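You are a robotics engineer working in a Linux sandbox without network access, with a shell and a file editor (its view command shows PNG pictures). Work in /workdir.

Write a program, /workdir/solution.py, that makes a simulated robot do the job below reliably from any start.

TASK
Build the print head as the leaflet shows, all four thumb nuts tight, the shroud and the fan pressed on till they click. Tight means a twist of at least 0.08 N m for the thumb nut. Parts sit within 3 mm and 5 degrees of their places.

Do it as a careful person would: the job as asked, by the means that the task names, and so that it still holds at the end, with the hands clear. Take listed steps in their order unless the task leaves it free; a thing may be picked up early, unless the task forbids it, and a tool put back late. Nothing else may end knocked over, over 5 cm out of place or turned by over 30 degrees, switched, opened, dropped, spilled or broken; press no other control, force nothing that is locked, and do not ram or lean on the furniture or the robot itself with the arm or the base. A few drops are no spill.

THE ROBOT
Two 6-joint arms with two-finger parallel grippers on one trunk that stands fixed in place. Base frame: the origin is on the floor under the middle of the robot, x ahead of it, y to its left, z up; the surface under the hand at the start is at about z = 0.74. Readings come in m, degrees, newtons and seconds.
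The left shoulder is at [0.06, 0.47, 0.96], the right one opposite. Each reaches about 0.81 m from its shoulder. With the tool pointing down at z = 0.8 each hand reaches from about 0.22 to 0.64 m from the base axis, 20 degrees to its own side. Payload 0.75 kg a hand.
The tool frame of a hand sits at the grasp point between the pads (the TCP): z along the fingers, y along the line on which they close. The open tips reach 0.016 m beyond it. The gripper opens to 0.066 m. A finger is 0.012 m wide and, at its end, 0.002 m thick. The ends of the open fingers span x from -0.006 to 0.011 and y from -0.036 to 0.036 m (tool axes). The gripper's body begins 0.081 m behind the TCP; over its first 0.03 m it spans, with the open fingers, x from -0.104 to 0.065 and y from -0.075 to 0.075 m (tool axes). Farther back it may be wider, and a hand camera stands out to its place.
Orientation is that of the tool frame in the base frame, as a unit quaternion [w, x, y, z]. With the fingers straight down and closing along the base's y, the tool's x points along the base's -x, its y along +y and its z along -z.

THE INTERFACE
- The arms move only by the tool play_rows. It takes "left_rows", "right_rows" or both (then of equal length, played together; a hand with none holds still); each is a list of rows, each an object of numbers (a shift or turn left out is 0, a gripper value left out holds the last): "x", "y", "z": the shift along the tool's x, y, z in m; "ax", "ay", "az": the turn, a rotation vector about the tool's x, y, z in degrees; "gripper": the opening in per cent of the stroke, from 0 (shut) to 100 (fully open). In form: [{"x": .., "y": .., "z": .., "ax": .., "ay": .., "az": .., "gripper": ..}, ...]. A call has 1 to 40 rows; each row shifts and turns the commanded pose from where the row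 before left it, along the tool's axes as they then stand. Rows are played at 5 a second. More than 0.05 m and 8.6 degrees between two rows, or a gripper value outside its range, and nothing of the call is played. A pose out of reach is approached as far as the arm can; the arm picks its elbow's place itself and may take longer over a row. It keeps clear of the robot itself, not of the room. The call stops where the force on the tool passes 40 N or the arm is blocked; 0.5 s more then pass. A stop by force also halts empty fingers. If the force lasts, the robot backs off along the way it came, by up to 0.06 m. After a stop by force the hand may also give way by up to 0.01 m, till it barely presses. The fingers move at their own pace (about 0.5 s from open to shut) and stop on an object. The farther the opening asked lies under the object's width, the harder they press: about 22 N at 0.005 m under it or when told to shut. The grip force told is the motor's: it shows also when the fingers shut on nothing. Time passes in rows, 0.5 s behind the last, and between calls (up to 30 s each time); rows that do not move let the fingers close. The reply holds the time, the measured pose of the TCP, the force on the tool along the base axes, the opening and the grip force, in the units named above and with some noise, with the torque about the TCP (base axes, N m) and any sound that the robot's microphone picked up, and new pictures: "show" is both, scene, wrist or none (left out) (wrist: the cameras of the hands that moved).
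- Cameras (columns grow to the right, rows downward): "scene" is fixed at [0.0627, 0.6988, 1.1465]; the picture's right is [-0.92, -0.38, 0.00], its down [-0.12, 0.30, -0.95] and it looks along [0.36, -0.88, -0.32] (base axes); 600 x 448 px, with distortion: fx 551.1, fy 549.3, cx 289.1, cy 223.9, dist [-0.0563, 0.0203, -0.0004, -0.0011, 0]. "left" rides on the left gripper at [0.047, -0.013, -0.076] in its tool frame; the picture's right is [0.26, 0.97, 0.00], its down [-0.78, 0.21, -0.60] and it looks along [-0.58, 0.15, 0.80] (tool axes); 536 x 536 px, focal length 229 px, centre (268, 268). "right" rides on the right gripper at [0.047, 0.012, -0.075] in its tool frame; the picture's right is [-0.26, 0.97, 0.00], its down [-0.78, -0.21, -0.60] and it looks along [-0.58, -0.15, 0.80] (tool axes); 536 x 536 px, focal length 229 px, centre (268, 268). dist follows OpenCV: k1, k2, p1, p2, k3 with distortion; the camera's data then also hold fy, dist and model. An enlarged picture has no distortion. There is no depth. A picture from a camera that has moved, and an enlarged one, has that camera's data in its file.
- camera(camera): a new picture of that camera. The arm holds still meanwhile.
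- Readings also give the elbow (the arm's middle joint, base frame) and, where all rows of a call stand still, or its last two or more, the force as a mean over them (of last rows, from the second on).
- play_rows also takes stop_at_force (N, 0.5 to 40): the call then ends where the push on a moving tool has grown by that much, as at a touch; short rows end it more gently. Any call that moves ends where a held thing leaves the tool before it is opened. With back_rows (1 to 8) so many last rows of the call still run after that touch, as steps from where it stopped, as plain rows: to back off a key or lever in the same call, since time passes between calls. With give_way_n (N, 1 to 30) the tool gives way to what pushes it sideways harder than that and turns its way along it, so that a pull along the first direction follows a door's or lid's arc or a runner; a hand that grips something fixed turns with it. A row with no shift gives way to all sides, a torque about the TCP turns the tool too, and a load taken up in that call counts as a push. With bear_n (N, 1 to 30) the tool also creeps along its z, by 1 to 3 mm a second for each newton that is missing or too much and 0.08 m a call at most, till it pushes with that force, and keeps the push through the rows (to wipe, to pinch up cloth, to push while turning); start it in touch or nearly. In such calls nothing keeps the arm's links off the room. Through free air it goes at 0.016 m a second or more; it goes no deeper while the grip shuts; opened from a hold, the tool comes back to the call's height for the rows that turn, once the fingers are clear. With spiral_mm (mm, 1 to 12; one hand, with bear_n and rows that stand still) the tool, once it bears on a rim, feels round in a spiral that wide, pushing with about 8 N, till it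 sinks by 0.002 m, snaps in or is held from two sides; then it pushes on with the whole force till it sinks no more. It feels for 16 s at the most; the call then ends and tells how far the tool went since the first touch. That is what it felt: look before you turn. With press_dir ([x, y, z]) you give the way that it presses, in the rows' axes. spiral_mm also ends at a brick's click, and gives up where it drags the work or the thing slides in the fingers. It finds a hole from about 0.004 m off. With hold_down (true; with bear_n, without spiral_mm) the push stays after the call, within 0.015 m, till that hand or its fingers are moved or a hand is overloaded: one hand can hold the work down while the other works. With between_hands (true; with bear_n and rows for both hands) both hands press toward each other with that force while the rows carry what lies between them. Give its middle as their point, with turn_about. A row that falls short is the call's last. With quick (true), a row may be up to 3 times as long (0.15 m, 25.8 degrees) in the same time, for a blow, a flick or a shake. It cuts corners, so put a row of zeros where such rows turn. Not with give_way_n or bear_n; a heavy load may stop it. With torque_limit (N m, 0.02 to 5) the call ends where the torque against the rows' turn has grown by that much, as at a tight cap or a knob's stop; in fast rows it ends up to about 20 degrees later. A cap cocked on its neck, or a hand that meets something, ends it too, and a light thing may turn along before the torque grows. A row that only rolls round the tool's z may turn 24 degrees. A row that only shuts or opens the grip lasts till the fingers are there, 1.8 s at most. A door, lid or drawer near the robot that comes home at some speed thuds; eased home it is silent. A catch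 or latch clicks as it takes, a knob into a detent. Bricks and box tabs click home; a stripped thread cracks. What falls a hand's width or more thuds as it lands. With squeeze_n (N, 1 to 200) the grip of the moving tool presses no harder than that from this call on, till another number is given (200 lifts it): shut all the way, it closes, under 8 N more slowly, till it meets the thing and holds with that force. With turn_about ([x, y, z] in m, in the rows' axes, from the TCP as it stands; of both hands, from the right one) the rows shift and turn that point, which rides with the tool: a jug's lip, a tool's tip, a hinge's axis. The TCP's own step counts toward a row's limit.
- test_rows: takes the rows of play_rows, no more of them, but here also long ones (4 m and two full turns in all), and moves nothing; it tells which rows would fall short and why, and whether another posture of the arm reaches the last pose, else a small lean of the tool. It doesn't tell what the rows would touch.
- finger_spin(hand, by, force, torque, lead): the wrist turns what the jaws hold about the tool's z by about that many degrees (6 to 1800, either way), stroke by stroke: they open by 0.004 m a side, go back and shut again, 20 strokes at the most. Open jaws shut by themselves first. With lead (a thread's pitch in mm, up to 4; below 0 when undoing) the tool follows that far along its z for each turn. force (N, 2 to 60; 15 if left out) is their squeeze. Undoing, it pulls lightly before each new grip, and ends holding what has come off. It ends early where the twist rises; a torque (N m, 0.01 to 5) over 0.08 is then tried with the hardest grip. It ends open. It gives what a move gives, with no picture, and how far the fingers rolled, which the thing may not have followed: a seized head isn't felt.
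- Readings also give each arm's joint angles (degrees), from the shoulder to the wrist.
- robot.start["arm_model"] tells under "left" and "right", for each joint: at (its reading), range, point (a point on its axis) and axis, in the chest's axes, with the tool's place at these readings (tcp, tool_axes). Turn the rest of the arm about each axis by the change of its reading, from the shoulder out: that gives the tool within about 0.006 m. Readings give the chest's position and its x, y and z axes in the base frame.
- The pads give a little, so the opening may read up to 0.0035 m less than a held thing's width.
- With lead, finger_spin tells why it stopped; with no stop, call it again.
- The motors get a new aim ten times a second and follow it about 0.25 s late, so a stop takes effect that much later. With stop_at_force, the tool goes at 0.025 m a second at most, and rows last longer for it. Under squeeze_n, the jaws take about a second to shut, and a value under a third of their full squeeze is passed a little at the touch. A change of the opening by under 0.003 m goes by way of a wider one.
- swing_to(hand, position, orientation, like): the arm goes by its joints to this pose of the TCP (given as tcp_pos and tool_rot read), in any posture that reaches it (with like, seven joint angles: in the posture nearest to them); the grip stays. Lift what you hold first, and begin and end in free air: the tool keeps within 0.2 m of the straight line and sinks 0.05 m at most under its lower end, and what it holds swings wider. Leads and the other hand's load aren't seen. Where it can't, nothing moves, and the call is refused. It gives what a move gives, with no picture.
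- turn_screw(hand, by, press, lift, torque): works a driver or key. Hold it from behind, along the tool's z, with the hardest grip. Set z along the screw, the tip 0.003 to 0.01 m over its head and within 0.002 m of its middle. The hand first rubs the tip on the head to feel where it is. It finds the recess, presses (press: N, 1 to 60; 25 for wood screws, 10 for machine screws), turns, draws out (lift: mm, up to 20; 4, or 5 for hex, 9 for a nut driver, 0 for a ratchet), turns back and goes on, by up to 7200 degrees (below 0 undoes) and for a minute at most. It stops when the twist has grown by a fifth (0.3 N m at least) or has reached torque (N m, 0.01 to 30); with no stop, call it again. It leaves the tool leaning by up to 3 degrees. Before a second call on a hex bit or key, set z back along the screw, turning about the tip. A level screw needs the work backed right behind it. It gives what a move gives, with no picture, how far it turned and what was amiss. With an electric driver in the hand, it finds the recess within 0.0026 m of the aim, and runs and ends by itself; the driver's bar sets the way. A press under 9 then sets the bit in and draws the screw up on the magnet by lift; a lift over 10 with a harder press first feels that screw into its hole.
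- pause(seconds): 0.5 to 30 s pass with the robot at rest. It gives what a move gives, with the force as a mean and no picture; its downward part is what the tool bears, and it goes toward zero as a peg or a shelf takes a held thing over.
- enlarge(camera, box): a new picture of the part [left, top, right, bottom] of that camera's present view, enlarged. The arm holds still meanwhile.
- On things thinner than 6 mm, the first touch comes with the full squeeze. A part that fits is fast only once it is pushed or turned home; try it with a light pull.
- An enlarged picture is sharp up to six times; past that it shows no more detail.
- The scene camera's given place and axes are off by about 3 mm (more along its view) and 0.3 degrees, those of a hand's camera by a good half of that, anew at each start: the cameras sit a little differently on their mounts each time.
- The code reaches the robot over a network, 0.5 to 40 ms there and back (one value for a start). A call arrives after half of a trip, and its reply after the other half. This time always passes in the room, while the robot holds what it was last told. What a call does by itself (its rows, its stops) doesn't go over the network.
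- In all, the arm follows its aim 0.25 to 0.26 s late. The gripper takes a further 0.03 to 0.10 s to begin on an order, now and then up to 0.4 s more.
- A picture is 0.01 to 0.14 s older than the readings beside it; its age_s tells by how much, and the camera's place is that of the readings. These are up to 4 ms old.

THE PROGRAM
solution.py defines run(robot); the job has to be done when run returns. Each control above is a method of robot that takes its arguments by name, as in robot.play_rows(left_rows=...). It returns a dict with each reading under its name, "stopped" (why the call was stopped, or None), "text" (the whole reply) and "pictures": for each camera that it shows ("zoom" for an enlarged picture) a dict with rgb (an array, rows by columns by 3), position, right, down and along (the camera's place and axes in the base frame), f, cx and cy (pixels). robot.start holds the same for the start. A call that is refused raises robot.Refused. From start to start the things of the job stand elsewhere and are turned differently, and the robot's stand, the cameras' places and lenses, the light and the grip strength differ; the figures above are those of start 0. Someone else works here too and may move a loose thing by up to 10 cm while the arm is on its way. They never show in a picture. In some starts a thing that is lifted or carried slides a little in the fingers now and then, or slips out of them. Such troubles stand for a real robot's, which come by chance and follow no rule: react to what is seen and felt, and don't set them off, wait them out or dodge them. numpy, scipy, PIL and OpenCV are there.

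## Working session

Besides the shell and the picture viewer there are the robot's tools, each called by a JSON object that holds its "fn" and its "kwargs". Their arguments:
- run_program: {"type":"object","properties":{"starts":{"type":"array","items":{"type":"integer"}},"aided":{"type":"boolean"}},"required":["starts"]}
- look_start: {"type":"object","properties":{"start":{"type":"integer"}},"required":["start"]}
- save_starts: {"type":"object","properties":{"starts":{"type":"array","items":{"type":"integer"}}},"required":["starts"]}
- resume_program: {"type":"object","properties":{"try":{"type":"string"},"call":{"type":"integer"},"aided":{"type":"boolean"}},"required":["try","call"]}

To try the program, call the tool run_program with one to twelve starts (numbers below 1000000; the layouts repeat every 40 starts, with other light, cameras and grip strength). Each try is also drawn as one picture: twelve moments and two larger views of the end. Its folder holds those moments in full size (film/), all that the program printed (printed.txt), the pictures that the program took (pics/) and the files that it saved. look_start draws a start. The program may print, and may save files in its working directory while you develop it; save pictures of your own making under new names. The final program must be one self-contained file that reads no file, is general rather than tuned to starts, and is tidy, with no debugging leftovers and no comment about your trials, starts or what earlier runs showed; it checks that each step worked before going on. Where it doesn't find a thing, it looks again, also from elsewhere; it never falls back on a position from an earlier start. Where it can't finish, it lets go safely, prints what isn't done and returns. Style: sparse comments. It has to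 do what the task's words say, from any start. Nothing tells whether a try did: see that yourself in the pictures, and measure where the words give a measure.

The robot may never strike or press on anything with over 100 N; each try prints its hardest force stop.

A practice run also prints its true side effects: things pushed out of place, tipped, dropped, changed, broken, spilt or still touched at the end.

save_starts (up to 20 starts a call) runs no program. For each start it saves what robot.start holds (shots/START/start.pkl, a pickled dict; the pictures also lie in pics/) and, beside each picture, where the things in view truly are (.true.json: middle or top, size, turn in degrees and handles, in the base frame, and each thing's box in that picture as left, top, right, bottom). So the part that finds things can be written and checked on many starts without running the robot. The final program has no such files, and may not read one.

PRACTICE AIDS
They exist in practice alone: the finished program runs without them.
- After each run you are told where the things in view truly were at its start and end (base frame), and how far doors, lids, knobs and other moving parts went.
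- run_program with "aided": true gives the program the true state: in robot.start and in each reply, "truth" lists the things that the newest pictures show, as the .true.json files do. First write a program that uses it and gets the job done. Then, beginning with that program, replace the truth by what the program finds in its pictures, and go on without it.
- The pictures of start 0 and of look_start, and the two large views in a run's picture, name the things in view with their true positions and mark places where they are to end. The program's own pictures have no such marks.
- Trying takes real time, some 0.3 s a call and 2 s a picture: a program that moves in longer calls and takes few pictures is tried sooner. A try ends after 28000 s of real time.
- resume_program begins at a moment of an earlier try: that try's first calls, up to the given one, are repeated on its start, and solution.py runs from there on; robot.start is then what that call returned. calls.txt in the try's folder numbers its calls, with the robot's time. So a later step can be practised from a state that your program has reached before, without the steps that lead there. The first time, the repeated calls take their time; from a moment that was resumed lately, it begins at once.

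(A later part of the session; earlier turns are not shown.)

```bash
cd /workdir; cat src/plan.py
```

```text
PAD = np.array([0.0035, 0, 0.012])
TIPS = np.array([(x, 0, 0.016) for x in (-0.0013, 0.0085)])
PASS = {'plate': 0.42, 'mount': 0.45, 'hotend': 0.35, 'shroud': 0.45, 'fan': 0.45, 'wheel': 0.5, 'nut': 0.5, 'round': 0.45, 'hex': 0.45}
ROUND = ('round', 'wheel', 'nut')
ANY = range(0, 360, 15)
# Nearer to the robot than this, an upright hand can't turn all the way round.
NEAREST = 0.265
# Where the fingers may close on each kind: place (mm), headings (degrees), width and height of the tips (mm).
GRIPS = {
    'round': [((0, 0), ANY, 12, 1.5)],
    'hex': [((0, 0), range(0, 360, 60), 12, 1.5)],
    'wheel': [((0, 0), ANY, 24, 2)],
    'nut': [((0, 0), ANY, 19.4, 3.5)],
    'mount': [((0, 4), (90, 270), 29.8, 10)],
    'hotend': [((0, 2), (90, 270), 22, 12)],
    'shroud': [((0, 0), range(0, 360, 90), 46, 19)],
    'fan': [((0, 0), range(0, 360, 90), 40, 2)],
    'plate': [(at, ANY, 5, DECK + 8) for at in POSTS],
}
# More of them, good enough to bring a far part nearer.
ROUGH_GRIPS = {
    'hex': [((0, 0), [a for a in ANY if a % 60], 12.6, 1.5)],
    'fan': [((0, 0), range(45, 360, 90), 54, 2.5)],
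    'mount': [((x, y), (0, 180), 20, 2.5) for x in (-35, 35) for y in (-30, 30)],
}
TURNS = {'round': ANY, 'hex': ANY, 'wheel': ANY, 'nut': ANY, 'mount': [0], 'hotend': [0], 'shroud': [0, 180], 'fan': range(0, 360, 90)}
STEEPEST = {'round': 20, 'hex': 20, 'wheel': 20, 'nut': 0, 'mount': 20, 'hotend': 20, 'shroud': 10, 'fan': 10}


class Grasp:
    """The hand's pose T on a part; with a sideways lean it comes at the pose onto, and the part rolls into line."""

    def __init__(self, kind, at, yaw, width, height, tilt, lean=0, rough=False):
        R = rot([0, 0, np.radians(yaw)]) @ rot([0, -np.radians(tilt), 0]) @ DOWN
        pad = R @ (PAD - [0.003 * (kind == 'nut' and not tilt), 0, 0])
        self.T = frame([at[0] / 1000 - pad[0], at[1] / 1000 - pad[1], height / 1000 - (TIPS @ R[2]).min()], R)
        pivot = frame(apply(self.T, PAD) * [1, 1, 0] + UP * height / 1000)
        self.onto = pivot @ frame(R=rot(np.cross(R[:, 1], UP) * np.radians(lean))) @ inv(pivot) @ self.T
        self.width, self.tilt, self.lean = width / 1000, tilt, lean
        self.opening = min(self.width + 0.018, STROKE)
        self.cost = (tilt / 15) ** 2 + 0.3 * (tilt != 0) + abs(lean) / 3 + 3 * rough


def grasps(kind, steepest, higher=0):
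    tilts = [t for t in (0, 10, -10, 20, -20, 30, -30, 38, 44, 48) if abs(t) <= steepest]
    rough = ROUGH_GRIPS.get(kind, []) if steepest > 20 else []
    leans = (0, 12, -12, 24, -24) if kind == 'hotend' and steepest > 20 else (0,)
    return [Grasp(kind, at, yaw, width, height + higher, tilt, lean, (at, yaws, width, height) in rough)
            for at, yaws, width, height in GRIPS[kind] + rough for yaw in yaws for tilt in tilts for lean in leans]


def handle_of(bench):
    """The kind and height (mm) of the topmost piece in the plate's middle by which it can be slid, if any."""
    found = [(kind, T[2, 3] * 1000) for shape, T in bench.pieces for kind in ('mount', 'hotend', 'shroud') if shape is SHAPES[kind]]
    return found[-1] if found else None


def grasps_on(bench, part, steepest):
    if part is not bench.plate or len(bench.pieces) == 1:
        return grasps(part.kind, steepest)
    kind, height = handle_of(bench) or ('plate', max(T[2, 3] for _, T in bench.pieces) * 1000 - DECK + 3)
    return grasps(kind, min(steepest, 20 if handle_of(bench) else 50), height)


def strain(arm, T):
    """A quick measure of how awkward poses are for an arm."""
    out = T[..., :3, 3] - T[..., :3, 2] * arm.chain.hand - arm.shoulder - arm.model()[1]
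    length = np.linalg.norm(out, axis=-1)
    spare = arm.chain.stretch - length
    x, y = -T[..., 0, 0], -T[..., 1, 0]
    roll = np.arctan2(out[..., 0] * y - out[..., 1] * x, out[..., 0] * x + out[..., 1] * y)
    return np.where((spare > 0.006) & (length > 0.27) & (body_gap(T) > 0), 0.04 / np.maximum(spare, 0.006) + 9 * (spare < 0.012) + 0.12 * roll ** 2, np.inf)


def workable(bench, arm, T, width, part, cache):
    """The added cost of a pose once reach and neighbours are checked; infinite where it won't do."""
    key = (arm.side, round(width, 4), *np.round(T[:3] + 1e-7, 4).ravel())
    if key not in cache:
        cache[key] = np.inf
        for margin, cost in ((0.006, 0), (0.0015, 9)):
            if all(arm.solve(shifted(T, UP * z), margin) is not None for z in (0, 0.045)):
                room = bench.room(shifted(T, UP * 0.003), width, part)
                if room > 0.002:
                    cache[key] = cost + 0.012 / room - 1
                break
    return cache[key]


def plan_move(bench, part, seats, steepest, cache, worth=None, limit=np.inf):
    """The best (cost, arm, grasp, seat) that takes a part to one of the seats; worth adds a cost by the hand's poses there."""
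    options, source, choices = [], part.T, grasps_on(bench, part, steepest)
    for arm in bench.arms:
        for grasp in choices:
            hand = source @ grasp.onto
            failed = sum(side == arm.side and np.trace(R.T @ hand[:3, :3]) > 2.7 for side, R in part.missed)
            first = grasp.cost + strain(arm, hand) + 0.15 * arm.parked + 4 * failed
            if first < limit:
                ends = seats @ grasp.T
                costs = first + strain(arm, ends) + (worth(ends) if worth else 0)
                options += [(costs[i], arm, grasp, seats[i]) for i in np.argsort(costs)[:12] if costs[i] < limit]
    best = None
    for cost, arm, grasp, seat in sorted(options, key=lambda o: o[0]):
        if cost >= limit:
            break
        cost += workable(bench, arm, source @ grasp.onto, grasp.opening, part, cache)
        if cost < limit:
            cost += workable(bench, arm, seat @ grasp.T, grasp.width + 0.008, part, cache)
        if cost < limit and min(clearance(shape, F, part.shape, np.eye(4)) for shape, F in
                                hand_parts(grasp.onto, grasp.opening) + [(SHAPES['palm'], grasp.onto)]) > 0.002:
            limit, best = cost, (cost, arm, grasp, seat)
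    return best


def upright(arm, points, height):
    """The strain of a hand that points straight down over these places."""
    poses = np.tile(np.eye(4), (len(points), 1, 1))
    out = points[:, :2] - arm.shoulder[:2]
    poses[:, :2, 0], poses[:, 2, 2] = -out, -1
    poses[:, :2, 3], poses[:, 2, 3] = points[:, :2], TABLE + height
    return strain(arm, poses)


def outline(part, T):
    return cv2.convexHull(apply(T, part.shape.corners)[:, :2].astype(np.float32))[:, 0]


def apart(hull, points):
    """How far points lie outside a convex outline, at the least."""
    side = np.roll(hull, -1, 0) - hull
    normal = side[:, ::-1] * [1, -1] / (np.linalg.norm(side, axis=1)[:, None] + 1e-12)
    return (points @ normal.T - (normal * hull).sum(1)).max(1)


def plate_places(bench):
    """Places for the plate where the hands reach its posts well, each with the parts in its way; best first."""
    plate, places = bench.plate, []
    others = [(p, outline(p, p.T)) for p in bench.lying(plate)]
    poses = [frame([x, y, TABLE]) @ turned(heading(plate.T) + a) for x in np.arange(0.28, 0.47, 0.01)
             for y in np.arange(-0.2, 0.201, 0.0125) for a in np.radians([0, -22, 22])]
    for T in [plate.T] + poses:
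        points = apply(T, np.c_[np.vstack([POSTS, [0, 0]]), np.zeros(5)] / 1000)
        costs = np.array([upright(arm, points, 0.09) for arm in bench.arms])
        cost = costs.min(0).sum() + 0.5 * np.minimum(costs.max(0), 3).sum() + 1.5 * (not np.allclose(T, plate.T))
        hull = outline(plate, T)
        cost += 60 * max(NEAREST + 0.05 - points[:, 0].min(), 0)
        if cost < np.inf and points[:, 0].min() > NEAREST and bench.table.holds(hull, 0.012):
            if handle_of(bench):
                cost += 10 * np.linalg.norm(T[:2, 3] - plate.T[:2, 3])
                hull = cv2.convexHull(np.vstack([hull, outline(plate, plate.T)]))[:, 0]
            gaps = [(p, min(apart(hull, edge).min(), apart(edge, hull).min())) for p, edge in others]
            blocking = [p for p, d in gaps if d < 0.014]
            cost += sum(0.7 + 20 * p.shape.radius for p in blocking) + sum(0.3 for _, d in gaps if 0.014 <= d < 0.03)
            places.append((cost, T, hull, blocking))
    return sorted(places, key=lambda o: o[0])


def free_places(bench, part, arms, keep_free=None):
    """Poses on the table, clear of the rest, where one of these arms reaches a part well, and the cost of each."""
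    points = np.array([(x, y, TABLE) for x in np.arange(NEAREST, 0.6, 0.0125) for y in np.arange(-0.36, 0.361, 0.0125)])
    span = np.linalg.norm(part.shape.corners[:, :2], axis=1).max()
    hulls = [outline(p, p.T) for p in bench.lying(part)] + ([] if keep_free is None else [keep_free])
    free = np.min([apart(hull, points[:, :2]) for hull in hulls] + [bench.table.margin(points) + 0.006], axis=0) - span
    costs = np.min([upright(arm, points, 0.06) for arm in arms], axis=0) * 3 + 2 * np.linalg.norm(points - part.T[:3, 3], axis=1)
    costs = np.where(free > 0.016, costs + 0.03 / np.clip(free, 0.01, 0.04), np.inf)
    turns = np.array([turned(heading(part.T) + a) for a in np.radians(range(0, 360, 20))])
    keep = np.flatnonzero(costs < np.inf)
    return np.array([frame(points[i]) @ turns for i in keep]).reshape(-1, 4, 4), np.repeat(costs[keep], len(turns))


def plan_relay(bench, part, arms, keep_free=None):
    seats, costs = free_places(bench, part, arms, keep_free)
    return plan_move(bench, part, seats, 50, {}, lambda _: costs)
```

```bash
cd /workdir; cat src/handle.py
```

```text
TIP = np.array([0, 0, 0.016])
# For pressing on each kind: the height of its top, the gap between the fingertips and their place along its y (mm).
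TOPS = {'round': (9, 7, 0), 'hex': (9, 7, 0), 'wheel': (10, 12, 0), 'mount': (8, 8, 0), 'hotend': (22, 8, 7),
        'shroud': (26, 34, 0), 'fan': (10, 10, 0)}
CLICKING = ('shroud', 'fan')


def take_hold(bench, arm, part, grasp):
    def goal(height=0.0):
        return shifted(part.T @ grasp.onto, UP * height)

    print('== pick', part.kind, part.T[:2, 3] * 1000, arm.side, 'tilt', grasp.tilt, grasp.lean, 'width', grasp.width, 'clock %.0f' % dbg.clock)  #DBG
    bench.travel(arm, goal(0.045), grasp.opening)
    part.doubt(0.001, 0.13 if part.kind == 'hex' else 0.02)
    bench.check(arm, part)
    arm.settle(goal(0.016), PAD, across=0.002, height=0.005, tries=3)
    bench.check(arm, part)
    arm.move(goal())
    arm.settle(goal(), PAD, across=0.0013, height=0.0015, lean=0.035, tries=4)
    if np.linalg.norm(arm.miss(goal(), PAD)[:3]) < 0.005:
        arm.jaws(0)
    dbg.true(part.kind, part.T[:3, 3])  #DBG
    print('    closed', arm.width, arm.miss(goal(), PAD) * MM)  #DBG
    if not max(grasp.width - 0.0045, 0.001) < arm.width < grasp.width + 0.002:
        arm.jaws(grasp.opening)
        part.doubt(0.003, 0.1)
        part.missed.append((arm.side, goal()[:3, :3]))
        raise Setback('the fingers missed the %s' % part.kind)
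    part.grip = inv(grasp.T) @ grasp.onto @ inv(arm.pose()) @ part.T
    part.grip = frame([0, -apply(part.grip, apply(grasp.T, PAD))[1], 0]) @ part.grip
    arm.held, part.width = part, arm.width


def pick(bench, arm, part, grasp):
    take_hold(bench, arm, part, grasp)
    arm.move(shifted(arm.pose(), UP * 0.014), still=0)


def inspect(bench, arm):
    """A close look at the part in the hand and at the plate behind it."""
    part = arm.held
    view = arm.picture(arm.box_around(apply(part.grip, part.shape.corners), 110))
    good = bench.fit_grip(arm, view)
    if part is not bench.plate and bench.plate in bench.parts:
        bench.sight(arm, view, bench.plate)
    dbg.view(view, arm)  #DBG
    return good


def release(arm):
    part, T = arm.held, arm.pose() @ arm.held.grip
    part.grip, arm.held = None, None
    part.put(T, 0.0015, 0.03)
    arm.jaws(arm.width + 0.009)
    arm.move(shifted(arm.pose(), UP * 0.04))


def set_down(bench, arm, seat):
    part = arm.held

    def goal(height=0.0):
        return shifted(seat, UP * height) @ inv(part.grip)

    height = max(0.015, 0.5 * part.shape.radius)
    bench.travel(arm, goal(height))
    bench.look(arm)
    inspect(bench, arm)
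    if np.abs(gap(goal(height), arm.pose())[3:]).max() > 0.1:
        bench.travel(arm, goal(height))
    for _ in range(3):
        arm.move(goal(-0.0015))
        if arm.miss(goal(), PAD)[2] > -0.003:
            break
    else:
        arm.bear(6)
        arm.lean(0)
    print('    down', seat[:2, 3] * 1000, arm.miss(goal(), PAD) * MM, 'press %.1f' % arm.press)  #DBG
    release(arm)
    bench.check(arm, part)
    dbg.true(part.kind, part.T[:3, 3])  #DBG


def relay(bench, part, plan):
    _, arm, grasp, seat = plan
    if part is bench.plate and handle_of(bench):
        take_hold(bench, arm, part, grasp)
        arm.move(seat @ inv(part.grip), 0.006)
        print('    slid', seat[:2, 3] * 1000, arm.miss(seat @ inv(part.grip), PAD) * MM, 'press %.1f' % arm.press)  #DBG
        release(arm)
        bench.check(arm, part)
        dbg.true(part.kind, part.T[:3, 3])  #DBG
    else:
        pick(bench, arm, part, grasp)
        set_down(bench, arm, seat)


def put_away(bench, arm):
    part = arm.held
    seats, costs = free_places(bench, part, [arm])
    poses = seats @ inv(part.grip)
    for i in np.argsort(costs + strain(arm, poses) + np.random.uniform(0, 0.5, len(costs)))[:300]:
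        if workable(bench, arm, poses[i], part.width + 0.009, part, {}) < np.inf:
            return set_down(bench, arm, seats[i])
    set_down(bench, arm, part.T)


def fetch(bench, kind, seat):
    """Take up a part of this kind so that it can go to its seat; gives the arm and the seat as it will be turned."""
    plate = bench.plate
    for relays in range(4):
        seats = np.array([plate.T @ seat @ turned(np.radians(a)) for a in TURNS[kind]])
        inward = (plate.T[:2, 3] - seats[0, :2, 3]) / 0.05
        loose, cache, best = [p for p in bench.lying() if p.kind == kind], {}, None
        for part in loose:
            plan = plan_move(bench, part, seats, STEEPEST[kind], cache, lambda T: -0.5 * T[:, :2, 0] @ inward,
                             best[0][0] if best else 9 + 8 * relays)
            best = (plan, part) if plan else best
        if best:
            (_, arm, grasp, place), part = best
            seat = inv(plate.T) @ place
            pick(bench, arm, part, grasp)
            return arm, seat
        arm = min(bench.arms, key=lambda a: upright(a, seats[:1, :3, 3], 0.09)[0])
        plans = [(plan, part) for part in loose for plan in [plan_relay(bench, part, [arm])] if plan]
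        if not plans:
            break
        plan, part = min(plans, key=lambda o: o[0][0])
        relay(bench, part, plan)
    bench.parts = [p for p in bench.parts if p.kind != kind]
    raise Setback('there is no %s within reach' % kind)


class Fitting:
    """A part on its way to a seat on the plate, which it first meets lead above that."""

    def __init__(self, bench, arm, seat, lead):
        self.bench, self.arm, self.part, self.seat, self.lead = bench, arm, arm.held, seat, lead
        self.grip, self.turns, self.clicks, self.snaps = None, 0.0, bench.clicks, arm.snaps

    @property
    def place(self):
        return self.bench.plate.T @ self.seat

    def goal(self, height=0.0):
        return shifted(self.place, UP * height) @ inv(self.part.grip)

    def off(self):
        """How far the held part is beside its seat and above it."""
        e = gap(self.arm.pose() @ self.part.grip, self.place)
        print('    off', e * MM, 'press %.1f' % self.arm.press, self.arm.force)  #DBG
        return np.hypot(*e[:2]), e[2]

    def line_up(self):
        bench, arm = self.bench, self.arm
        bench.check(arm, bench.plate)
        if not inspect(bench, arm):
            arm.move(shifted(self.goal(self.lead + 0.02), np.random.uniform(-0.01, 0.01, 3) * [1, 1, 0]))
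            return False
        arm.settle(self.goal(self.lead + 0.0035), self.part.grip[:3, 3], across=0.0012, height=0.002)
        bench.check(arm, bench.plate)
        return arm.settle(self.goal(self.lead + 0.003), self.part.grip[:3, 3], across=0.0006, height=0.0022)

    def review(self):
        self.bench.plate.doubt(0.001, 0.015)
        self.bench.look(self.arm)
        inspect(self.bench, self.arm)
        return self.off()

    def comes_along(self):
        """Lift the held part a little; where the plate follows, set it down again and say so."""
        arm, plate, rest = self.arm, self.bench.plate, self.arm.pose()

        def resting():
            return refine(arm.picture(), Body(plate.shape, plate.T, spread([0.001] * 3 + [0.005] * 3), arm.blockers())).score

        before = resting()
        arm.settle(shifted(rest, UP * 0.011), PAD, across=0.003, height=0.002, tries=3)
        fast = resting() < max(0.7 * before, 0.3)
        print('    pull', before, fast)  #DBG
        if fast:
            arm.move(shifted(rest, -UP * 0.002), 0.004)
        return fast

    def insert(self):
        arm, lead = self.arm, self.lead
        last = 0.001 if self.part.kind in CLICKING else -0.001
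        first = max(lead - 0.007, last)
        self.bench.travel(arm, self.goal(lead + 0.014))
        for _ in range(8):
            if not self.line_up():
                continue
            arm.move(self.goal(first), 0.003)
            if self.off()[1] < max(lead - 0.0035, 0.0032):
                if first > last:
                    arm.move(self.goal(last), 0.007)
                beside, above = self.review()
                if beside < 0.0025 and above < max(lead - 0.006, 0.0032):
                    self.grip = self.part.grip
                    return release(arm)
            arm.move(self.goal(lead + 0.008))
            self.bench.plate.doubt(0.001, 0.015)
        raise Setback('the %s would not go on' % self.part.kind)

    def hand_at(self, height, ahead, along=0.0):
        """The upright hand, turned as it is, with its fingertips over the part."""
        x = self.arm.pose()[:3, 0]
        R = rot([0, 0, np.arctan2(-x[1], -x[0])]) @ DOWN
        return frame(apply(self.place, [0, along, height]), R) @ frame([-ahead, 0, 0] - TIP)

    def press(self, forces):
        """Push on the part with the fingertips, ever harder till it clicks."""
        arm, (top, width, along) = self.arm, np.array(TOPS[self.part.kind]) / 1000
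        arm.move(self.hand_at(top + self.lead + 0.004, 0.0035, along), grip=width)
        arm.settle(self.hand_at(top + 0.005, 0.0035, along), TIP, across=0.0012, height=0.003)
        arm.move(self.hand_at(top - 0.002, 0.0035, along), 0.003)
        for force in forces:
            arm.bear(force)
            if self.bench.clicks > self.clicks:
                break
        arm.lean(0)
        arm.move(shifted(arm.pose(), UP * 0.03))
        self.bench.plate.doubt(0.002, 0.03)

    def rests(self):
        """Whether the part is seen to rest on its seat."""
        bench, arm, plate, shape = self.bench, self.arm, self.bench.plate, self.part.shape
        bench.look(arm)
        view = arm.picture(arm.box_at(apply(self.place, shape.centre), shape.radius + 0.012))
        bench.sight(arm, view, plate)
        view.T = arm.pose() @ arm.eye
        cov = spread([0.0007, 0.0007, 0.003, 0.02, 0.02, 0.02])
        blockers = arm.blockers() + [(s, plate.T @ T, -0.0005) for s, T in bench.pieces]
        poses = [self.place @ frame([0, 0, 0.014 * a], rot([a, 0, 0])) for a in ((0, 0.12, 0.24) if self.part.kind == 'hotend' else (0,))]
        body = max((locate(view, shape, T, cov, blockers) for T in poses), key=lambda b: b.score)
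        above = (apply(body.T, shape.corners) - apply(self.place, shape.corners))[:, 2].max()
        print('    rests %.2f/%d c%.2f above %.1f' % (body.score, body.count, coloured(view, body), above * 1000), gap(body.T, self.place) * MM)  #DBG
        dbg.view(view, arm)  #DBG
        dbg.true(self.part.kind, self.place[:3, 3])  #DBG
        dbg.true('plate', plate.T[:3, 3])  #DBG
        return body.score > PASS[self.part.kind] and coloured(view, body) > 0.5 and above < 0.003

    def home(self):
        """See to it that the part is on its seat, and has clicked if it should."""
        kind = self.part.kind
        if kind in CLICKING:
            self.press((10, 18, 26, 31))
            print('    CLICKS', self.bench.clicks)  #DBG
            seated = self.rests()
            return self.bench.clicks > self.clicks or seated and kind == 'fan' and self.arm.snaps > self.snaps
        if kind != 'hotend' and self.rests():
            return True
        self.press((8,))
        return self.rests()

    def retake(self):
        """Grip the part again as it was held, and lift it; False if it is fast."""
        bench, arm, part = self.bench, self.arm, self.part
        bench.plate.shape, hand = Shape.joined(bench.pieces), self.place @ inv(self.grip)
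        arm.move(shifted(hand, UP * 0.03), grip=part.width + 0.012)
        arm.settle(shifted(hand, UP * 0.015), PAD, across=0.0012, height=0.003)
        arm.settle(shifted(hand, UP * 0.001), PAD, across=0.0013, height=0.002, tries=3)
        arm.jaws(0)
        if abs(arm.width - part.width) > 0.003:
            arm.jaws(part.width + 0.012)
            raise Setback('the %s is not on its seat' % part.kind)
        arm.held, part.grip = part, inv(arm.pose()) @ self.place
        bench.parts.append(part)
        if part.kind in CLICKING and self.comes_along():
            release(arm)
            return False
        arm.move(self.goal(self.lead + 0.01))
        return True

    def fit(self):
        for attempt in range(3):
            if attempt and not self.retake():
                return True
            self.insert()
            self.show()
            if self.home():
                return True
        return False

    def show(self, height=0.0):
        """From now on the plate is looked for with this part on it."""
        bench = self.bench
        bench.parts = [p for p in bench.parts if p is not self.part]
        bench.plate.shape = Shape.joined(bench.pieces + [(self.part.shape, shifted(self.seat, UP * height))])

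    def done(self):
        self.show()
        self.bench.pieces.append((self.part.shape, self.seat))
        self.bench.loose[self.part.kind] -= 1


class Nut(Fitting):
    """A thumb nut is spun down by its rim; the last turns are made by bearing on its top, which also pins the loose plate."""

    END, PITCH, TURNS = np.radians(168), 0.0008, 6.0

    def start(self):
        """Set the nut on its post and give it a first turn."""
        arm, lead = self.arm, self.lead
        q = arm.solve(self.goal(lead + 0.014))
        if q is not None:
            self.seat = self.seat @ turned(q[5] * arm.chain.clockwise + np.radians(160))
        self.bench.travel(arm, self.goal(lead + 0.014))
        for _ in range(8):
            if not self.line_up():
                continue
            arm.move(self.goal(lead - 0.005), 0.003)
            arm.lean(4)
            beside, above = self.review()
            if beside < 0.0014 and above < lead - 0.0013 or self.comes_along():
                arm.held = None
                self.show(self.up)
                return self.stroke()
        raise Setback('the nut would not start')

    def stroke(self):
        arm, begun = self.arm, self.arm.wound
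        arm.lean(4)
        arm.roll(self.END - arm.wound)
        self.turns += (arm.wound - begun) / 2 / np.pi
        arm.lean(0, [opening(0.026)])

    @property
    def up(self):
        return self.PITCH * max(self.TURNS + 0.2 - self.turns, 0)

    def follow_plate(self):
        """Find the plate again, which may have turned with the nut."""
        bench, arm, plate = self.bench, self.arm, self.bench.plate
        self.show(self.up)
        view, before, pivot = arm.picture(), plate.T, frame(self.place[:3, 3])
        uv, c = view.project(self.place[:3, 3])
        for angles, reach in ((np.arange(-12, 5, 2), 5), (np.arange(-60, 13, 3), 35), (np.arange(0, 360, 3), 10)):
            poses = [pivot @ turned(a) @ inv(pivot) @ before for a in np.radians(angles)]
            for _, k, shift in search(view, plate.shape, poses, reach, arm.blockers(), 1 + reach / 20)[:3]:
                plate.put(shifted(poses[k], view.on_plane(uv + shift, pivot[2, 3]) - pivot[:3, 3]), 0.002 + reach / 2e4, 0.04)
                seen = bench.sight(arm, view, plate)
                dbg.view(view, arm)  #DBG
                if seen:
                    self.turns += min(gap(plate.T, before)[5], 0) / 2 / np.pi
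                    dbg.nut(self, before)  #DBG
                    return
        plate.put(before, 0.002, 0.03)
        bench.parts.remove(plate)
        raise Setback('the plate has moved')

    def spin(self):
        """Run the nut most of the way down; False if the fingers don't find it."""
        arm = self.arm
        for _ in range(5):
            arm.roll(-self.END - arm.wound)
            self.follow_plate()
            arm.settle(self.hand_at(self.up + 0.005, 0.0005), TIP, across=0.0013, height=0.002, tries=4)
            arm.jaws(0)
            if arm.width < 0.015:
                arm.jaws(0.026)
                return False
            self.stroke()
            if self.turns > self.TURNS - 1.7:
                break
        return True

    def come_back(self):
        bench = self.bench
        self.arm = arm = min(bench.arms, key=lambda a: upright(a, self.place[None, :3, 3], 0.09)[0])
        out = self.place[:3, 3] - arm.shoulder
        bench.travel(arm, frame(self.place[:3, 3] + UP * 0.055, rot([0, 0, np.arctan2(out[1], out[0])]) @ DOWN), 0.026)
        bench.check(arm, bench.plate)

    def onto_top(self, wound, ahead):
        arm = self.arm
        arm.move(self.hand_at(self.up + 0.015, ahead), still=0)
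        arm.roll(wound - arm.wound, after=[opening(0.012)])
        self.follow_plate()
        arm.settle(self.hand_at(self.up + 0.0125, ahead), TIP, across=0.0007, height=0.002, lean=0.012)
        arm.move(self.hand_at(self.up + 0.008, ahead), 0.003)

    def rub(self, turn):
        """A light stroke on top: the fingertips slip once the nut is seated."""
        self.onto_top(-self.END, 0)
        self.arm.lean(9)
        self.arm.roll(np.radians(turn))
        self.turns += turn / 360
        self.arm.lean(0)

    def wrench(self, force, limit):
        """Bear hard on the nut and turn; tells whether the twist rose to the limit."""
        arm, inward, x = self.arm, (self.bench.plate.T - self.place)[:2, 3], self.arm.pose()[:2, 0]
        wound = arm.wound + np.arctan2(x[1], x[0]) - np.arctan2(inward[1], inward[0]) - 0.3
        self.onto_top(np.clip((wound + np.pi) % (2 * np.pi) - np.pi, -self.END, self.END - 0.8), 0.003)
        arm.bear(force)
        begun = arm.wound  #DBG
        tight = not arm.roll(np.radians(45), 2.6, torque_limit=limit)
        print('    WRENCH', tight, limit, 'rolled %.1f' % np.degrees(arm.wound - begun), 'twist %.3f' % arm.twist, 'press %.1f' % arm.press)  #DBG
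        arm.lean(0)
        return tight

    def tighten(self):
        while self.turns < self.TURNS - 0.02:
            self.rub(np.clip(360 * (self.TURNS - self.turns), 30, 320))
        for attempt in range(12):
            tight = self.wrench(min(25 + attempt, 29), 0.11 if attempt < 2 else 0.095)
            if tight:
                break
            if attempt % 3 == 2:
                self.rub(200)
        self.arm.move(shifted(self.arm.pose(), UP * 0.025))
        self.follow_plate()
        return tight
```

```bash
cd /workdir; cat src/job.py
```

```text
# Hand poses for the first look round: place, height, heading and tilt.
SURVEY = [(0.29, 0.17, 0.24, -0.2, 0), (0.42, 0.24, 0.22, -0.05, 0), (0.5, 0.2, 0.2, -0.15, 0.25),
          (0.4, 0.05, 0.15, -1.7, 0), (0.42, 0.27, 0.17, 2.0, 0)]
# The leaflet's steps: kind, seat above the deck and how far above it the part first meets the work (mm).
STEPS = ([(kind, (*at, 0), POST_TOP - DECK) for kind, at in zip(('round', 'round', 'hex', 'hex'), POSTS)]
         + [('wheel', (*at, 9.3), 26) for at in POSTS] + [('mount', (0, 0, 19.3), 16)] + [('nut', (*at, 27.5), 7.5) for at in POSTS]
         + [('hotend', (0, 3, 27.3), 12), ('shroud', (0, 0, 27.3), 10), ('fan', (0, 0, 53.3), 5)])


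class Unfinished(Exception):
    pass


def survey(bench):
    """Find the parts and the free table, and learn from the pictures how each arm errs."""
    fingers = np.array([(x, k * y, z) for k in (-1, 1) for x, y, z in ((0, 0.04, 0.016), (0.02, 0.05, -0.02))])
    for arm in bench.arms:
        views, closeups = [], [arm.picture(arm.box_around(fingers))]
        for x, y, z, yaw, tilt in SURVEY:
            bench.travel(arm, frame([x, y * arm.sign, TABLE + z], rot([0, 0, yaw * arm.sign]) @ rot([0, -tilt, 0]) @ DOWN))
            if not views:
                arm.fit_fingers(closeups + [arm.picture(arm.box_around(fingers))])
            views.append((bench.scan(arm), arm.q))
        for view, q in views:
            view.T = arm.pose(q) @ arm.eye
            bench.table.see(view, arm.blockers(arm.pose(q), 0.002))
    gather(bench, bench.plate.T[:2, 3])
    if bench.plate not in bench.parts:
        raise Unfinished('the plate was not found')
    for part in bench.lying():
        bench.table.cover(outline(part, part.T))


def look_out(bench, point, distance, roll):
    """Bring a hand's camera over a place on the table; gives that arm, or None."""
    for tilt in (0, 0.25, 0.5, 0.75):
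        for arm in sorted(bench.arms, key=lambda a: (a.parked, -a.sign * point[1])):
            out = point - arm.shoulder[:2]
            R = rot([0, 0, np.arctan2(out[1], out[0])]) @ rot([0, -tilt, 0]) @ rot([0, 0, roll]) @ DOWN
            goal = frame([*point, TABLE] - R[:, 2] * distance, R)
            if arm.solve(goal, 0.01) is not None:
                bench.travel(arm, goal)
                return arm


def gather(bench, near):
    """Look from ever more places, and ever less choosily, till every loose part is known."""
    doubted = []
    for least, distance, roll in ((0.5, 0.2, 0), (0.42, 0.17, 0.9), (0.35, 0.15, -0.9)):
        places = [near] + sorted((np.array([x, y]) for x in (0.28, 0.43, 0.58) for y in (-0.33, -0.11, 0.11, 0.33)),
                                 key=lambda p: np.linalg.norm(p - near))
        while places and bench.missing():
            print('  gather', bench.missing())  #DBG
            unsure = [p for p in bench.lying() if not p.sure and doubted.count(p) < 2]
            doubted += unsure[:1]
            arm = look_out(bench, unsure[0].T[:2, 3], 0.12, roll) if unsure else look_out(bench, places.pop(0), distance, roll)
            if arm:
                bench.scan(arm, least)


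def recover(bench):
    """Lift the hands, find whatever is missing and lay down what they still hold."""
    bench.parts = [p for p in bench.parts if p.grip is None or any(arm.held is p for arm in bench.arms)]
    if all(arm.held is not bench.plate for arm in bench.arms):
        bench.plate.grip = None
    arm = min(bench.arms, key=lambda a: a.pose()[2, 3])
    near = arm.pose()[:2, 3]
    arm.move(shifted(arm.pose(), UP * 0.04))
    arm = look_out(bench, near, 0.15, 0)
    if arm:
        bench.scan(arm, 0.5)
    gather(bench, near)
    if bench.plate not in bench.parts:
        raise Unfinished('the plate was not found again')
    for arm in bench.arms:
        if arm.held:
            put_away(bench, arm)


def awkward(bench, seat):
    at = seat[None, :3, 3]
    return at[0, 0] < NEAREST - 0.005 or min(upright(arm, at, at[0, 2] - TABLE + 0.06)[0] for arm in bench.arms) > 2.5


def site_plate(bench, seat=np.eye(4)):
    """Bring the plate to where the hands can work on it and on this seat, moving parts out of its way."""
    plate = bench.plate
    for _ in range(6):
        for _, T, hull, blocking in [place for place in plate_places(bench) if not awkward(bench, place[1] @ seat)][:20]:
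            if np.allclose(T, plate.T):
                return
            plan = plan_move(bench, plate, T[None], 50, {}) if not blocking else plan_relay(bench, blocking[0], bench.arms, hull)
            if plan:
                print('== site', T[:2, 3], [p.kind for p in blocking])  #DBG
                relay(bench, (blocking + [plate])[0], plan)
                break
        else:
            return


def make_reachable(bench, seat):
    if awkward(bench, bench.plate.T @ seat):
        site_plate(bench, seat)


def screw_down(bench, nut, visits):
    """Whether the nut got tight; None if it isn't on its post."""
    if next(visits):
        make_reachable(bench, nut.seat)
        nut.come_back()
    elif not nut.spin():
        return None
    return nut.tighten()


def build(bench, kind, seat, lead):
    seat = frame((np.array(seat) + [0, 0, DECK]) / 1000)
    make_reachable(bench, seat)
    arm, seat = fetch(bench, kind, seat)
    work = (Nut if kind == 'nut' else Fitting)(bench, arm, seat, lead / 1000)
    if kind == 'nut':
        work.start()
        good = persist(bench, screw_down, work, itertools.count())
    else:
        good = work.fit()
    if good is None:
        bench.plate.shape = Shape.joined(bench.pieces)
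        raise Setback('the nut is not on its post')
    if not good:
        bench.doubts.append('a nut may not be tight' if kind == 'nut' else 'the %s may not be home' % kind)
    work.done()


def press_shroud(bench):
    """The shroud may spring out as the fan goes on; it is then pressed home by its sides."""
    plan = plan_move(bench, bench.plate, bench.plate.T[None], 10, {})
    if plan:
        _, arm, grasp, _ = plan
        take_hold(bench, arm, bench.plate, grasp)
        for force in (6, 14, 22):
            if bench.clicks < len(CLICKING):
                arm.bear(force)
        arm.lean(0)
        release(arm)
    if bench.clicks < len(CLICKING):
        bench.doubts.append('a catch may not have taken')


def persist(bench, action, *args):
    for attempt in range(8):
        try:
            if attempt:
                recover(bench)
            return action(bench, *args)
        except Setback as trouble:
            print('Trying again: %s.' % trouble)
    raise Unfinished('too many setbacks')


def run(robot):
    robot = dbg.robot = Spy(robot)  #DBG
    bench, steps = Bench(robot), list(STEPS)
    if STATE:  #DBG
        bench = dbg.restore(robot)  #DBG
        steps = steps[len(bench.pieces) - 1:]  #DBG
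    try:
        if not STATE:  #DBG
            survey(bench)  #DEDENT
            dbg.save(bench, 'survey')  #DBG
        if len(bench.pieces) == 1:  #DBG
            persist(bench, site_plate)  #DEDENT
        while steps:
            dbg.save(bench, steps[0][0])  #DBG
            persist(bench, build, *steps[0])
            steps.pop(0)
        if bench.clicks < len(CLICKING):
            persist(bench, press_shroud)
        print('All parts are on, but %s.' % ' and '.join(bench.doubts) if bench.doubts else 'The print head is built.')
    except (Unfinished, Setback, robot.Refused) as reason:
        print('Stopped: %s. Not fitted: %s.' % (reason, ', '.join(step[0] for step in steps) or 'nothing'))
    for arm in bench.arms:
        try:
            if arm.held:
                put_away(bench, arm)
        except Setback as trouble:
            print('While laying a part down, %s.' % trouble)
        bench.park(arm)
    print('END clock %.0f calls %d real %.0f' % (dbg.clock, robot.calls, time.time() - dbg.t0))  #DBG
```

```bash
cd /workdir; cat src/arm.py src/kin.py
```

```text
TABLE = 0.74
STROKE = 0.066
DOWN = np.diag([-1.0, 1, -1])
UP = np.array([0, 0, 1.0])
BULK = np.array([(0, 0.047, -0.07, 1), (0, -0.047, -0.07, 1), (0.029, 0, -0.09, 1)])


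def shifted(T, d):
    return frame(d) @ T


def turned(yaw):
    return frame(R=rot([0, 0, yaw]))


def heading(T):
    return np.arctan2(T[1, 0], T[0, 0])


def camera_pose(pic):
    return frame(pic['position'], Rotation.from_matrix(np.array([pic['right'], pic['down'], pic['along']]).T).as_matrix())


def opening(width):
    return {'gripper': float(np.clip(width / STROKE * 100, 0, 100))}


def body_gap(T):
    """How far hands at these poses keep from the robot's own sloping front."""
    p = T[..., :3, :] @ BULK.T
    return (p[..., 0, :] + 0.2 * np.minimum(p[..., 2, :] - 0.83, 0.045)).min(-1) - 0.205


def hand_parts(T, width):
    return [(SHAPES['finger+'], T @ frame([0, width / 2, 0])), (SHAPES['finger-'], T @ frame([0, -width / 2, 0]))]


class Setback(Exception):
    """Something went otherwise than planned; a fresh look may put it right."""


class Filter:
    """A Kalman filter over the errors of both arms and the places of the parts."""

    def __init__(self):
        self.x, self.P = np.zeros(0), np.zeros((0, 0))

    def add(self, mean, sigma):
        n = len(self.x)
        self.x = np.r_[self.x, mean]
        self.P = np.pad(self.P, (0, len(mean)))
        self.P[n:, n:] = np.diag(np.square(sigma))
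        return slice(n, len(self.x))

    def reset(self, at, mean, sigma):
        self.x[at], self.P[at], self.P[:, at] = mean, 0, 0
        self.loosen(at, sigma)

    def loosen(self, at, sigma):
        self.P[at, at] += np.diag(np.square(sigma))

    def fade(self, at, keep, sigma):
        self.x[at] *= keep
        self.P[at] *= keep
        self.P[:, at] *= keep
        self.loosen(at, sigma * np.sqrt(1 - keep ** 2))

    def update(self, H, info, pull):
        PH = self.P @ H.T
        K = PH @ np.linalg.inv(np.eye(len(H)) + info @ H @ PH)
        self.x += K @ pull
        self.P -= K @ info @ PH.T
        self.P = (self.P + self.P.T) / 2


class Arm:
    """One arm: where its hand truly is, and moves that make up for the joints' friction."""

    GIVE = np.radians([0.66, 0.66, 0.34, 0.9, 0.87, 2])
    LOADED = 0.22
    LOCAL = np.r_[[0.0009] * 3, [0.004] * 3]

    def __init__(self, robot, side, filt):
        self.robot, self.side, self.filt = robot, side, filt
        self.chain = Chain(robot.start, side)
        self.sign = 1 if side == 'left' else -1
        self.shoulder = self.chain.points[1]
        self.aim = None
        self.take(robot.start)
        self.q_seen = self.q
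        self.q_mid = self.chain.ik(frame([0.42, 0.18 * self.sign, TABLE + 0.06], rot([0, 0, -0.7 * self.sign]) @ DOWN), self.q)
        self.mid, self.J_mid = self.chain.jacobian(self.q_mid)
        self.offsets = filt.add(np.zeros(6), np.radians([0.7, 0.7, 1.2, 2.5, 2.5, 3]))
        self.shift = filt.add(np.zeros(3), [0.004] * 3)
        self.mounting = filt.add(np.zeros(6), [0.0008] * 3 + [0.003] * 3)
        self.local = filt.add(np.zeros(6), self.LOCAL)
        pic = robot.start['pictures'][side]
        self.eye = inv(self.chain.fk(self.q)) @ camera_pose(pic)
        self.lens = pic['f'], np.array([pic['cx'], pic['cy']]), np.array(pic['rgb'].shape[1::-1])
        self.wood, self.held, self.parked, self.snaps, self.pops = None, None, False, 0, 0

    def model(self):
        x = self.filt.x
        dq, local, mount = x[self.offsets], x[self.local], x[self.mounting]
        shift = x[self.shift] + local[:3] + self.mid[:3, 3] - self.chain.fk(self.q_mid + dq)[:3, 3]
        return dq, shift, rot(local[3:]), frame(mount[:3], rot(mount[3:]))

    def pose(self, q=None):
        dq, shift, R, mount = self.model()
        T = self.chain.fk((self.q if q is None else q) + dq)
        return frame(T[:3, 3] + shift, R @ T[:3, :3]) @ mount

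    def slopes(self, point):
        """How the hand's true pose, taken at a point, changes with the filter's state."""
        T, J = self.chain.jacobian(self.q + self.filt.x[self.offsets])
        H = np.zeros((6, len(self.filt.x)))
        H[:, self.offsets] = J
        H[:3, self.offsets] -= self.J_mid[:3]
        H[:3, self.shift] = np.eye(3)
        H[:, self.mounting] = np.kron(np.eye(2), T[:3, :3])
        H[:, self.local] = np.eye(6)
        H[:3] += np.cross(H[3:].T, point - T[:3, 3]).T
        return H

    def solve(self, goal, margin=0.0):
        """Joint readings that bring the hand to a true pose, or None."""
        dq, shift, R, mount = self.model()
        T = goal @ inv(mount)
        q = self.chain.closed_ik(frame(T[:3, 3] - shift, R.T @ T[:3, :3]), margin)
        if q is None:
            return None
        q = q - dq
        q[5] = (q[5] + np.pi) % (2 * np.pi) - np.pi
        room = np.minimum(q - self.chain.limits[:, 0], self.chain.limits[:, 1] - q)
        clear = not margin or body_gap(self.chain.fk(q)) > margin + 0.003
        return q if clear and room.min() > 0.015 + 3.5 * margin else None

    def take(self, reply):
        """Keep the readings; the torques tell how far each joint's command, its aim, is ahead of it."""
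        side = self.side
        self.q, self.width = self.chain.read(reply, side), reply[side + '_grip_width']
        self.force = np.array(reply.get(side + '_mean force', reply[side + '_force']))
        _, points, axes = self.chain.links(self.q)
        self.torques = -np.r_[np.cross(axes, points[4] - points)[:3] @ self.force, axes[3:] @ reply[side + '_ft_torque']]
        felt = self.q + self.lag(self.torques)
        known = self.aim is not None and not reply.get('stopped') and np.abs(felt - self.aim).max() < 0.03
        self.aim = 0.55 * felt + 0.45 * self.aim if known else felt
        return reply

    def lag(self, torques):
        soft = np.clip(self.GIVE * torques, *self.dead_band(self.q) * 1.25)
        return soft + (self.GIVE * torques - soft) * self.LOADED

    def dead_band(self, q):
        """How far each joint's command must lead, backward and forward, for it to slide."""
        r = self.lever(q)
        return np.radians([[-0.14, -0.34 - 2.41 * r, -0.44, -0.05, -0.18, -0.11], [0.14, 0.22 + 1.19 * r, 0.33, 0.05, 0.18, 0.11]])

    def lever(self, q):
        points = self.chain.links(q)[1]
        return np.linalg.norm((points[4] - points[1])[:2])

    @property
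    def press(self):
        """The force with which the hand bears down, once it has been sent downward."""
        return (self.torques[1] - 1.15 * self.dead_band(self.q)[1, 1] / self.GIVE[1]) / self.lever(self.q)

    def play(self, rows, **kw):
        self.parked = False
        reply = self.take(self.robot.play_rows(**{self.side + '_rows': rows}, **kw))
        stopped, heard = reply['stopped'], str(reply.get('heard'))
        self.snaps, self.pops = self.snaps + heard.count('snap'), self.pops + heard.count('pop')
        if stopped:  #DBG
            print('  STOP', self.side, stopped)  #DBG
        if self.held and self.width < self.held.width / 2:
            kind, self.held = self.held.kind, None
            raise Setback('the %s slipped out' % kind)
        return not stopped

    def rows(self, aims):
        rows = []
        for a, b in zip([self.aim] + aims, aims):
            e = gap(self.chain.fk(b), self.chain.fk(a))
            n = int(max(np.linalg.norm(e[:3]) / 0.046, np.linalg.norm(e[3:]) / 0.145, np.abs(b - a).max() / 0.145)) + 1
            poses = [self.chain.fk(q) for q in np.linspace(a, b, n + 1)]
            for A, B in zip(poses, poses[1:]):
                D = inv(A) @ B
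                rows.append(dict(zip(('x', 'y', 'z', 'ax', 'ay', 'az'), np.r_[D[:3, 3], np.degrees(rotvec(D[:3, :3]))].tolist())))
        return rows

    def send(self, rows, aim, **kw):
        for i in range(0, len(rows), 40):
            self.aim = aim
            if not self.play(rows[i:i + 40], **kw):
                return False
        return True

    def follow(self, path, grip=None, still=2, **kw):
        """Go through joint readings, one to a row; each joint is led by its dead band."""
        slack, last, aims = self.aim - self.q, self.q, []
        before = self.q, self.torques, self.aim  #DBG
        for q in path:
            going = np.abs(q - last) > np.radians(0.03)
            slack = np.where(going, np.where(q > last, *self.dead_band(q)[::-1]), slack)
            last = np.where(going, q, last)
            aims.append(last + slack)
        rows = self.rows(aims)
        if grip is not None:
            rows[0].update(opening(grip))
        done = self.send(rows + [{}] * still, aims[-1], **kw)
        dbg.move(self, before, path, [before[2]] + aims, still, 0)  #DBG
        return done

    def lean(self, force, then=()):
        """Bear straight down on what the hand touches, or with no force take the weight off it; more rows may follow."""
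        torques = -self.chain.jacobian(self.q)[1][2] * force
        torques[1] += bool(force) * 1.15 * self.dead_band(self.q)[1, 1] / self.GIVE[1]
        aim = self.q + self.lag(torques)
        return self.send(self.rows([aim]) + list(then), aim)

    def bear(self, force):
        """Lean on what the hand touches till the press is there."""
        self.lean(force)
        for _ in range(4):
            missing = force - self.press
            if abs(missing) < 1.5 + force / 20:
                break
            aim = self.aim - 0.35 * self.GIVE * self.chain.jacobian(self.q)[1][2] * missing
            self.send(self.rows([aim]), aim)
        print('    bear', force, 'press %.1f' % self.press, self.force)  #DBG

    def line(self, goal, step=0.015, start=None):
        """Joint readings along a straight line to a true pose."""
        start = self.pose() if start is None else start
        e = gap(goal, start)
        n = int(max(np.linalg.norm(e[:3]) / step, np.linalg.norm(e[3:]) / 0.12)) + 1
        path = [self.solve(frame(start[:3, 3] + e[:3] * t, rot(e[3:] * t) @ start[:3, :3])) for t in np.arange(1, n + 1) / n]
        return [q for q in path if q is not None]

    def move(self, goal, step=0.015, **kw):
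        path = self.line(goal, step)
        return bool(path) and self.follow(path, **kw)

    def miss(self, goal, point):
        now = self.pose()
        return np.r_[apply(goal, point) - apply(now, point), gap(goal, now)[3:]]

    def nudge(self, goal, point):
        """A small level correction, made with the joints that have little friction."""
        T, J = self.chain.jacobian(self.q)
        J[:3] += np.cross(J[3:].T, T[:3, :3] @ point).T
        w, free = np.r_[5000, 5000, 0, 100, 100, 300], [0, 3, 4, 5]
        A = np.vstack([J[:, free] * w[:, None], np.diag([300, 100, 100, 60])])
        q = self.q.copy()
        q[free] += np.linalg.lstsq(A, np.r_[self.miss(goal, point) * w, np.zeros(4)], rcond=None)[0]
        return self.follow([q])

    def settle(self, goal, point, across=0.0007, height=0.0015, lean=0.025, tries=8):
        for left in range(tries, -1, -1):
            e = self.miss(goal, point)
            print('    settle', (e * MM).round(2))  #DBG
            level = abs(e[2]) < height and np.abs(e[3:]).max() < lean
            if level and np.hypot(*e[:2]) < across:
                return True
            if left:
                self.nudge(goal, point) if level and np.hypot(*e[:2]) < 0.003 else self.move(goal)
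        return False

    @property
    def twist(self):
        """The clockwise torque of the last joint, its own friction included."""
        return self.torques[5] * self.chain.clockwise

    @property
    def wound(self):
        return self.q[5] * self.chain.clockwise

    def roll(self, turn, step=23.9, before=(), after=(), **kw):
        """Turn the last joint alone, clockwise."""
        n = int(abs(np.degrees(turn)) / step) + 1
        rows = [*before, *[{'az': np.degrees(turn) / n}] * n, *after]
        return self.send(rows, self.aim + np.eye(6)[5] * turn * self.chain.clockwise, **kw)

    def jaws(self, width, **kw):
        return self.play([opening(width)], **kw)

    def picture(self, box=None):
        if box is None:
            pic = self.robot.camera(camera=self.side)['pictures'][self.side]
        else:
            pic = self.robot.enlarge(camera=self.side, box=[int(v) for v in box])['pictures']['zoom']
        e = gap(self.chain.fk(self.q), self.chain.fk(self.q_seen))
        keep = np.exp(-np.linalg.norm(e[:3]) / 0.15 - np.linalg.norm(e[3:]) / 2 - 0.01)
        self.filt.fade(self.local, keep, self.LOCAL)
        self.q_seen = self.q
        view = View(pic, self.pose() @ self.eye, self.wood)
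        if self.wood is None and box is None:
            self.wood = view.wood
        return view

    def box_around(self, points, least=80):
        """A square of the hand's picture that holds points given in the hand's frame."""
        c = apply(inv(self.eye), points)
        f, centre, size = self.lens
        uv = c[:, :2] / c[:, 2:] * f + centre
        half = min(max(least / 2, np.ptp(uv, axis=0).max() / 2 + 10), size.min() / 2)
        mid = np.clip((uv.min(0) + uv.max(0)) / 2, half, size - half)
        return np.r_[mid - half, mid + half]

    def box_at(self, point, radius):
        return self.box_around(apply(inv(self.pose()), point + radius * np.vstack([np.eye(3), -np.eye(3)])), 90)

    def blockers(self, T=None, margin=0.001):
        T = self.pose() if T is None else T
        out = [(shape, F, margin) for shape, F in hand_parts(T, self.width)]
        if self.held:
            out.append((self.held.shape, T @ self.held.grip, 0.0015))
        return out

    def fit_fingers(self, views):
        """Find how the camera truly sits to the fingers, from pictures of the open hand."""
        tips = Shape.joined([(shape, T) for shape, T in hand_parts(np.eye(4), STROKE)])
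        tips.weight = tips.weight * (tips.pts[:, 2] > -0.025)
        fits = []
        for view in views:
            T, view.T = view.T, self.eye
            tries = []
            for z in (-0.004, 0, 0.004):
                for x, y in ((0, 0), (0.002, 0), (-0.002, 0), (0, 0.002), (0, -0.002)):
                    body = Body(tips, np.eye(4), spread([0.003] * 3 + [0.001] * 3))
                    body.T = frame([x - z / 2, y, z])
                    tries.append(refine(view, body))
            fits.append(max(tries, key=lambda b: b.score))
            view.T = T
        best = max(b.score for b in fits)
        error = np.median([gap(b.T, np.eye(4)) for b in fits if b.score > best - 0.1], axis=0)
        print('fingers', self.side, [round(b.score, 2) for b in fits], (np.array([b.T[:3, 3] for b in fits]) * 1000).round(1).tolist())  #DBG
        self.eye = inv(frame(error[:3], rot(error[3:]))) @ self.eye

import itertools

import numpy as np
from scipy.spatial.transform import Rotation


def rot(v):
    v = np.asarray(v, float)
    a = np.sqrt(v @ v)
    if a < 1e-12:
        return np.eye(3)
    x, y, z = v / a
    K = np.array([[0, -z, y], [z, 0, -x], [-y, x, 0]])
    return np.eye(3) + np.sin(a) * K + (1 - np.cos(a)) * K @ K


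def rotvec(R):
    return Rotation.from_matrix(R).as_rotvec()


def frame(p=(0, 0, 0), R=None):
    T = np.eye(4)
    T[:3, 3] = p
    if R is not None:
        T[:3, :3] = R
    return T


def inv(T):
    return frame(-T[:3, :3].T @ T[:3, 3], T[:3, :3].T)


def apply(T, pts):
    return np.asarray(pts, float) @ T[:3, :3].T + T[:3, 3]


def gap(A, B):
    return np.r_[A[:3, 3] - B[:3, 3], rotvec(A[:3, :3] @ B[:3, :3].T)]


class Chain:
    def __init__(self, start, side):
        m = start['arm_model'][side]
        self.used = [0, 1, 3, 4, 5, 6]
        chest = np.array(start['chest position'])
        self.q0 = np.radians(m['at'])[self.used]
        self.limits = np.radians(m['range'])[self.used]
        self.points = np.array(m['point'])[self.used] + chest
        self.axes = np.array(m['axis'])[self.used]
        self.axes /= np.linalg.norm(self.axes, axis=1)[:, None]
        self.home = frame(m['tcp'] + chest, Rotation.from_matrix(np.array(m['tool_axes']).T).as_matrix())
        S, E, W = self.points[[1, 2, 4]]
        self.upper, self.fore, self.hand = (np.linalg.norm(v) for v in (E - S, W - E, self.home[:3, 3] - W))
        self.stretch = self.upper + self.fore

    @property
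    def clockwise(self):
        return np.sign(self.axes[5] @ self.home[:3, 2])

    def links(self, q):
        T, points, axes = np.eye(4), [], []
        for p, a, d in zip(self.points, self.axes, q - self.q0):
            points.append(apply(T, p))
            axes.append(T[:3, :3] @ a)
            R = rot(a * d)
            T = T @ frame(p - R @ p, R)
        return T @ self.home, np.array(points), np.array(axes)

    def fk(self, q):
        return self.links(q)[0]

    def jacobian(self, q):
        T, points, axes = self.links(q)
        return T, np.vstack([np.cross(axes, T[:3, 3] - points).T, axes.T])

    def ik(self, goal, q):
        q = q.copy()
        for _ in range(40):
            T, J = self.jacobian(q)
            e = gap(goal, T)
            if np.abs(e).max() < 1e-6:
                break
            step = np.linalg.solve(J.T @ J + 1e-6 * np.eye(6), J.T @ e)
            q += step * min(1, 0.3 / np.abs(step).max())
        return q

    def closed_ik(self, goal, margin):
        """The elbow-up posture with an unrolled forearm; None where the wrist is out of reach."""
        S, W, upper, fore = self.points[1], self.points[4], self.upper, self.fore
        to = goal[:3, 3] - goal[:3, 2] * self.hand - S
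        if not 0.2 < np.linalg.norm(to) < self.stretch - 0.004 - margin:
            return None

        def angles(v):
            d = np.linalg.norm(v)
            lift = np.arcsin(v[2] / d) + np.arccos((upper ** 2 + d * d - fore ** 2) / (2 * upper * d))
            return np.array([np.arctan2(v[1], v[0]) * self.axes[0, 2], -lift, -np.arccos((upper ** 2 + fore ** 2 - d * d) / (2 * upper * fore))])

        q = self.q0.copy()
        q[:3] += angles(to) - angles(W - S)
        q[3] = 0
        T, _, axes = self.links(q)
        for j, k in ((4, 2), (5, 0)):
            a, b = (v - axes[j] * (v @ axes[j]) for v in (T[:3, k], goal[:3, k]))
            q[j] += np.arctan2(axes[j] @ np.cross(a, b), a @ b)
            T, _, axes = self.links(q)
        q = self.ik(goal, q)
        return q if np.abs(gap(goal, self.fk(q))).max() < 1e-4 else None

    def read(self, reply, side):
        """Joint angles from a reply, sharpened by the finer reading of the TCP."""
        coarse = np.radians(reply[side + '_joint angles'])[self.used]
        T, J = self.jacobian(coarse)
        w = np.r_[[1 / 1e-4] * 3, [1 / 1e-3] * 3, [1 / 7e-4] * 6]
        b = np.r_[gap(read_pose(reply, side), T), np.zeros(6)]
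        return coarse + np.linalg.lstsq(np.vstack([J, np.eye(6)]) * w[:, None], b * w, rcond=None)[0]


def read_pose(reply, side):
    w, x, y, z = reply[side + '_tool_rot']
    return frame(reply[side + '_tcp_pos'], Rotation.from_quat([x, y, z, w]).as_matrix())
```

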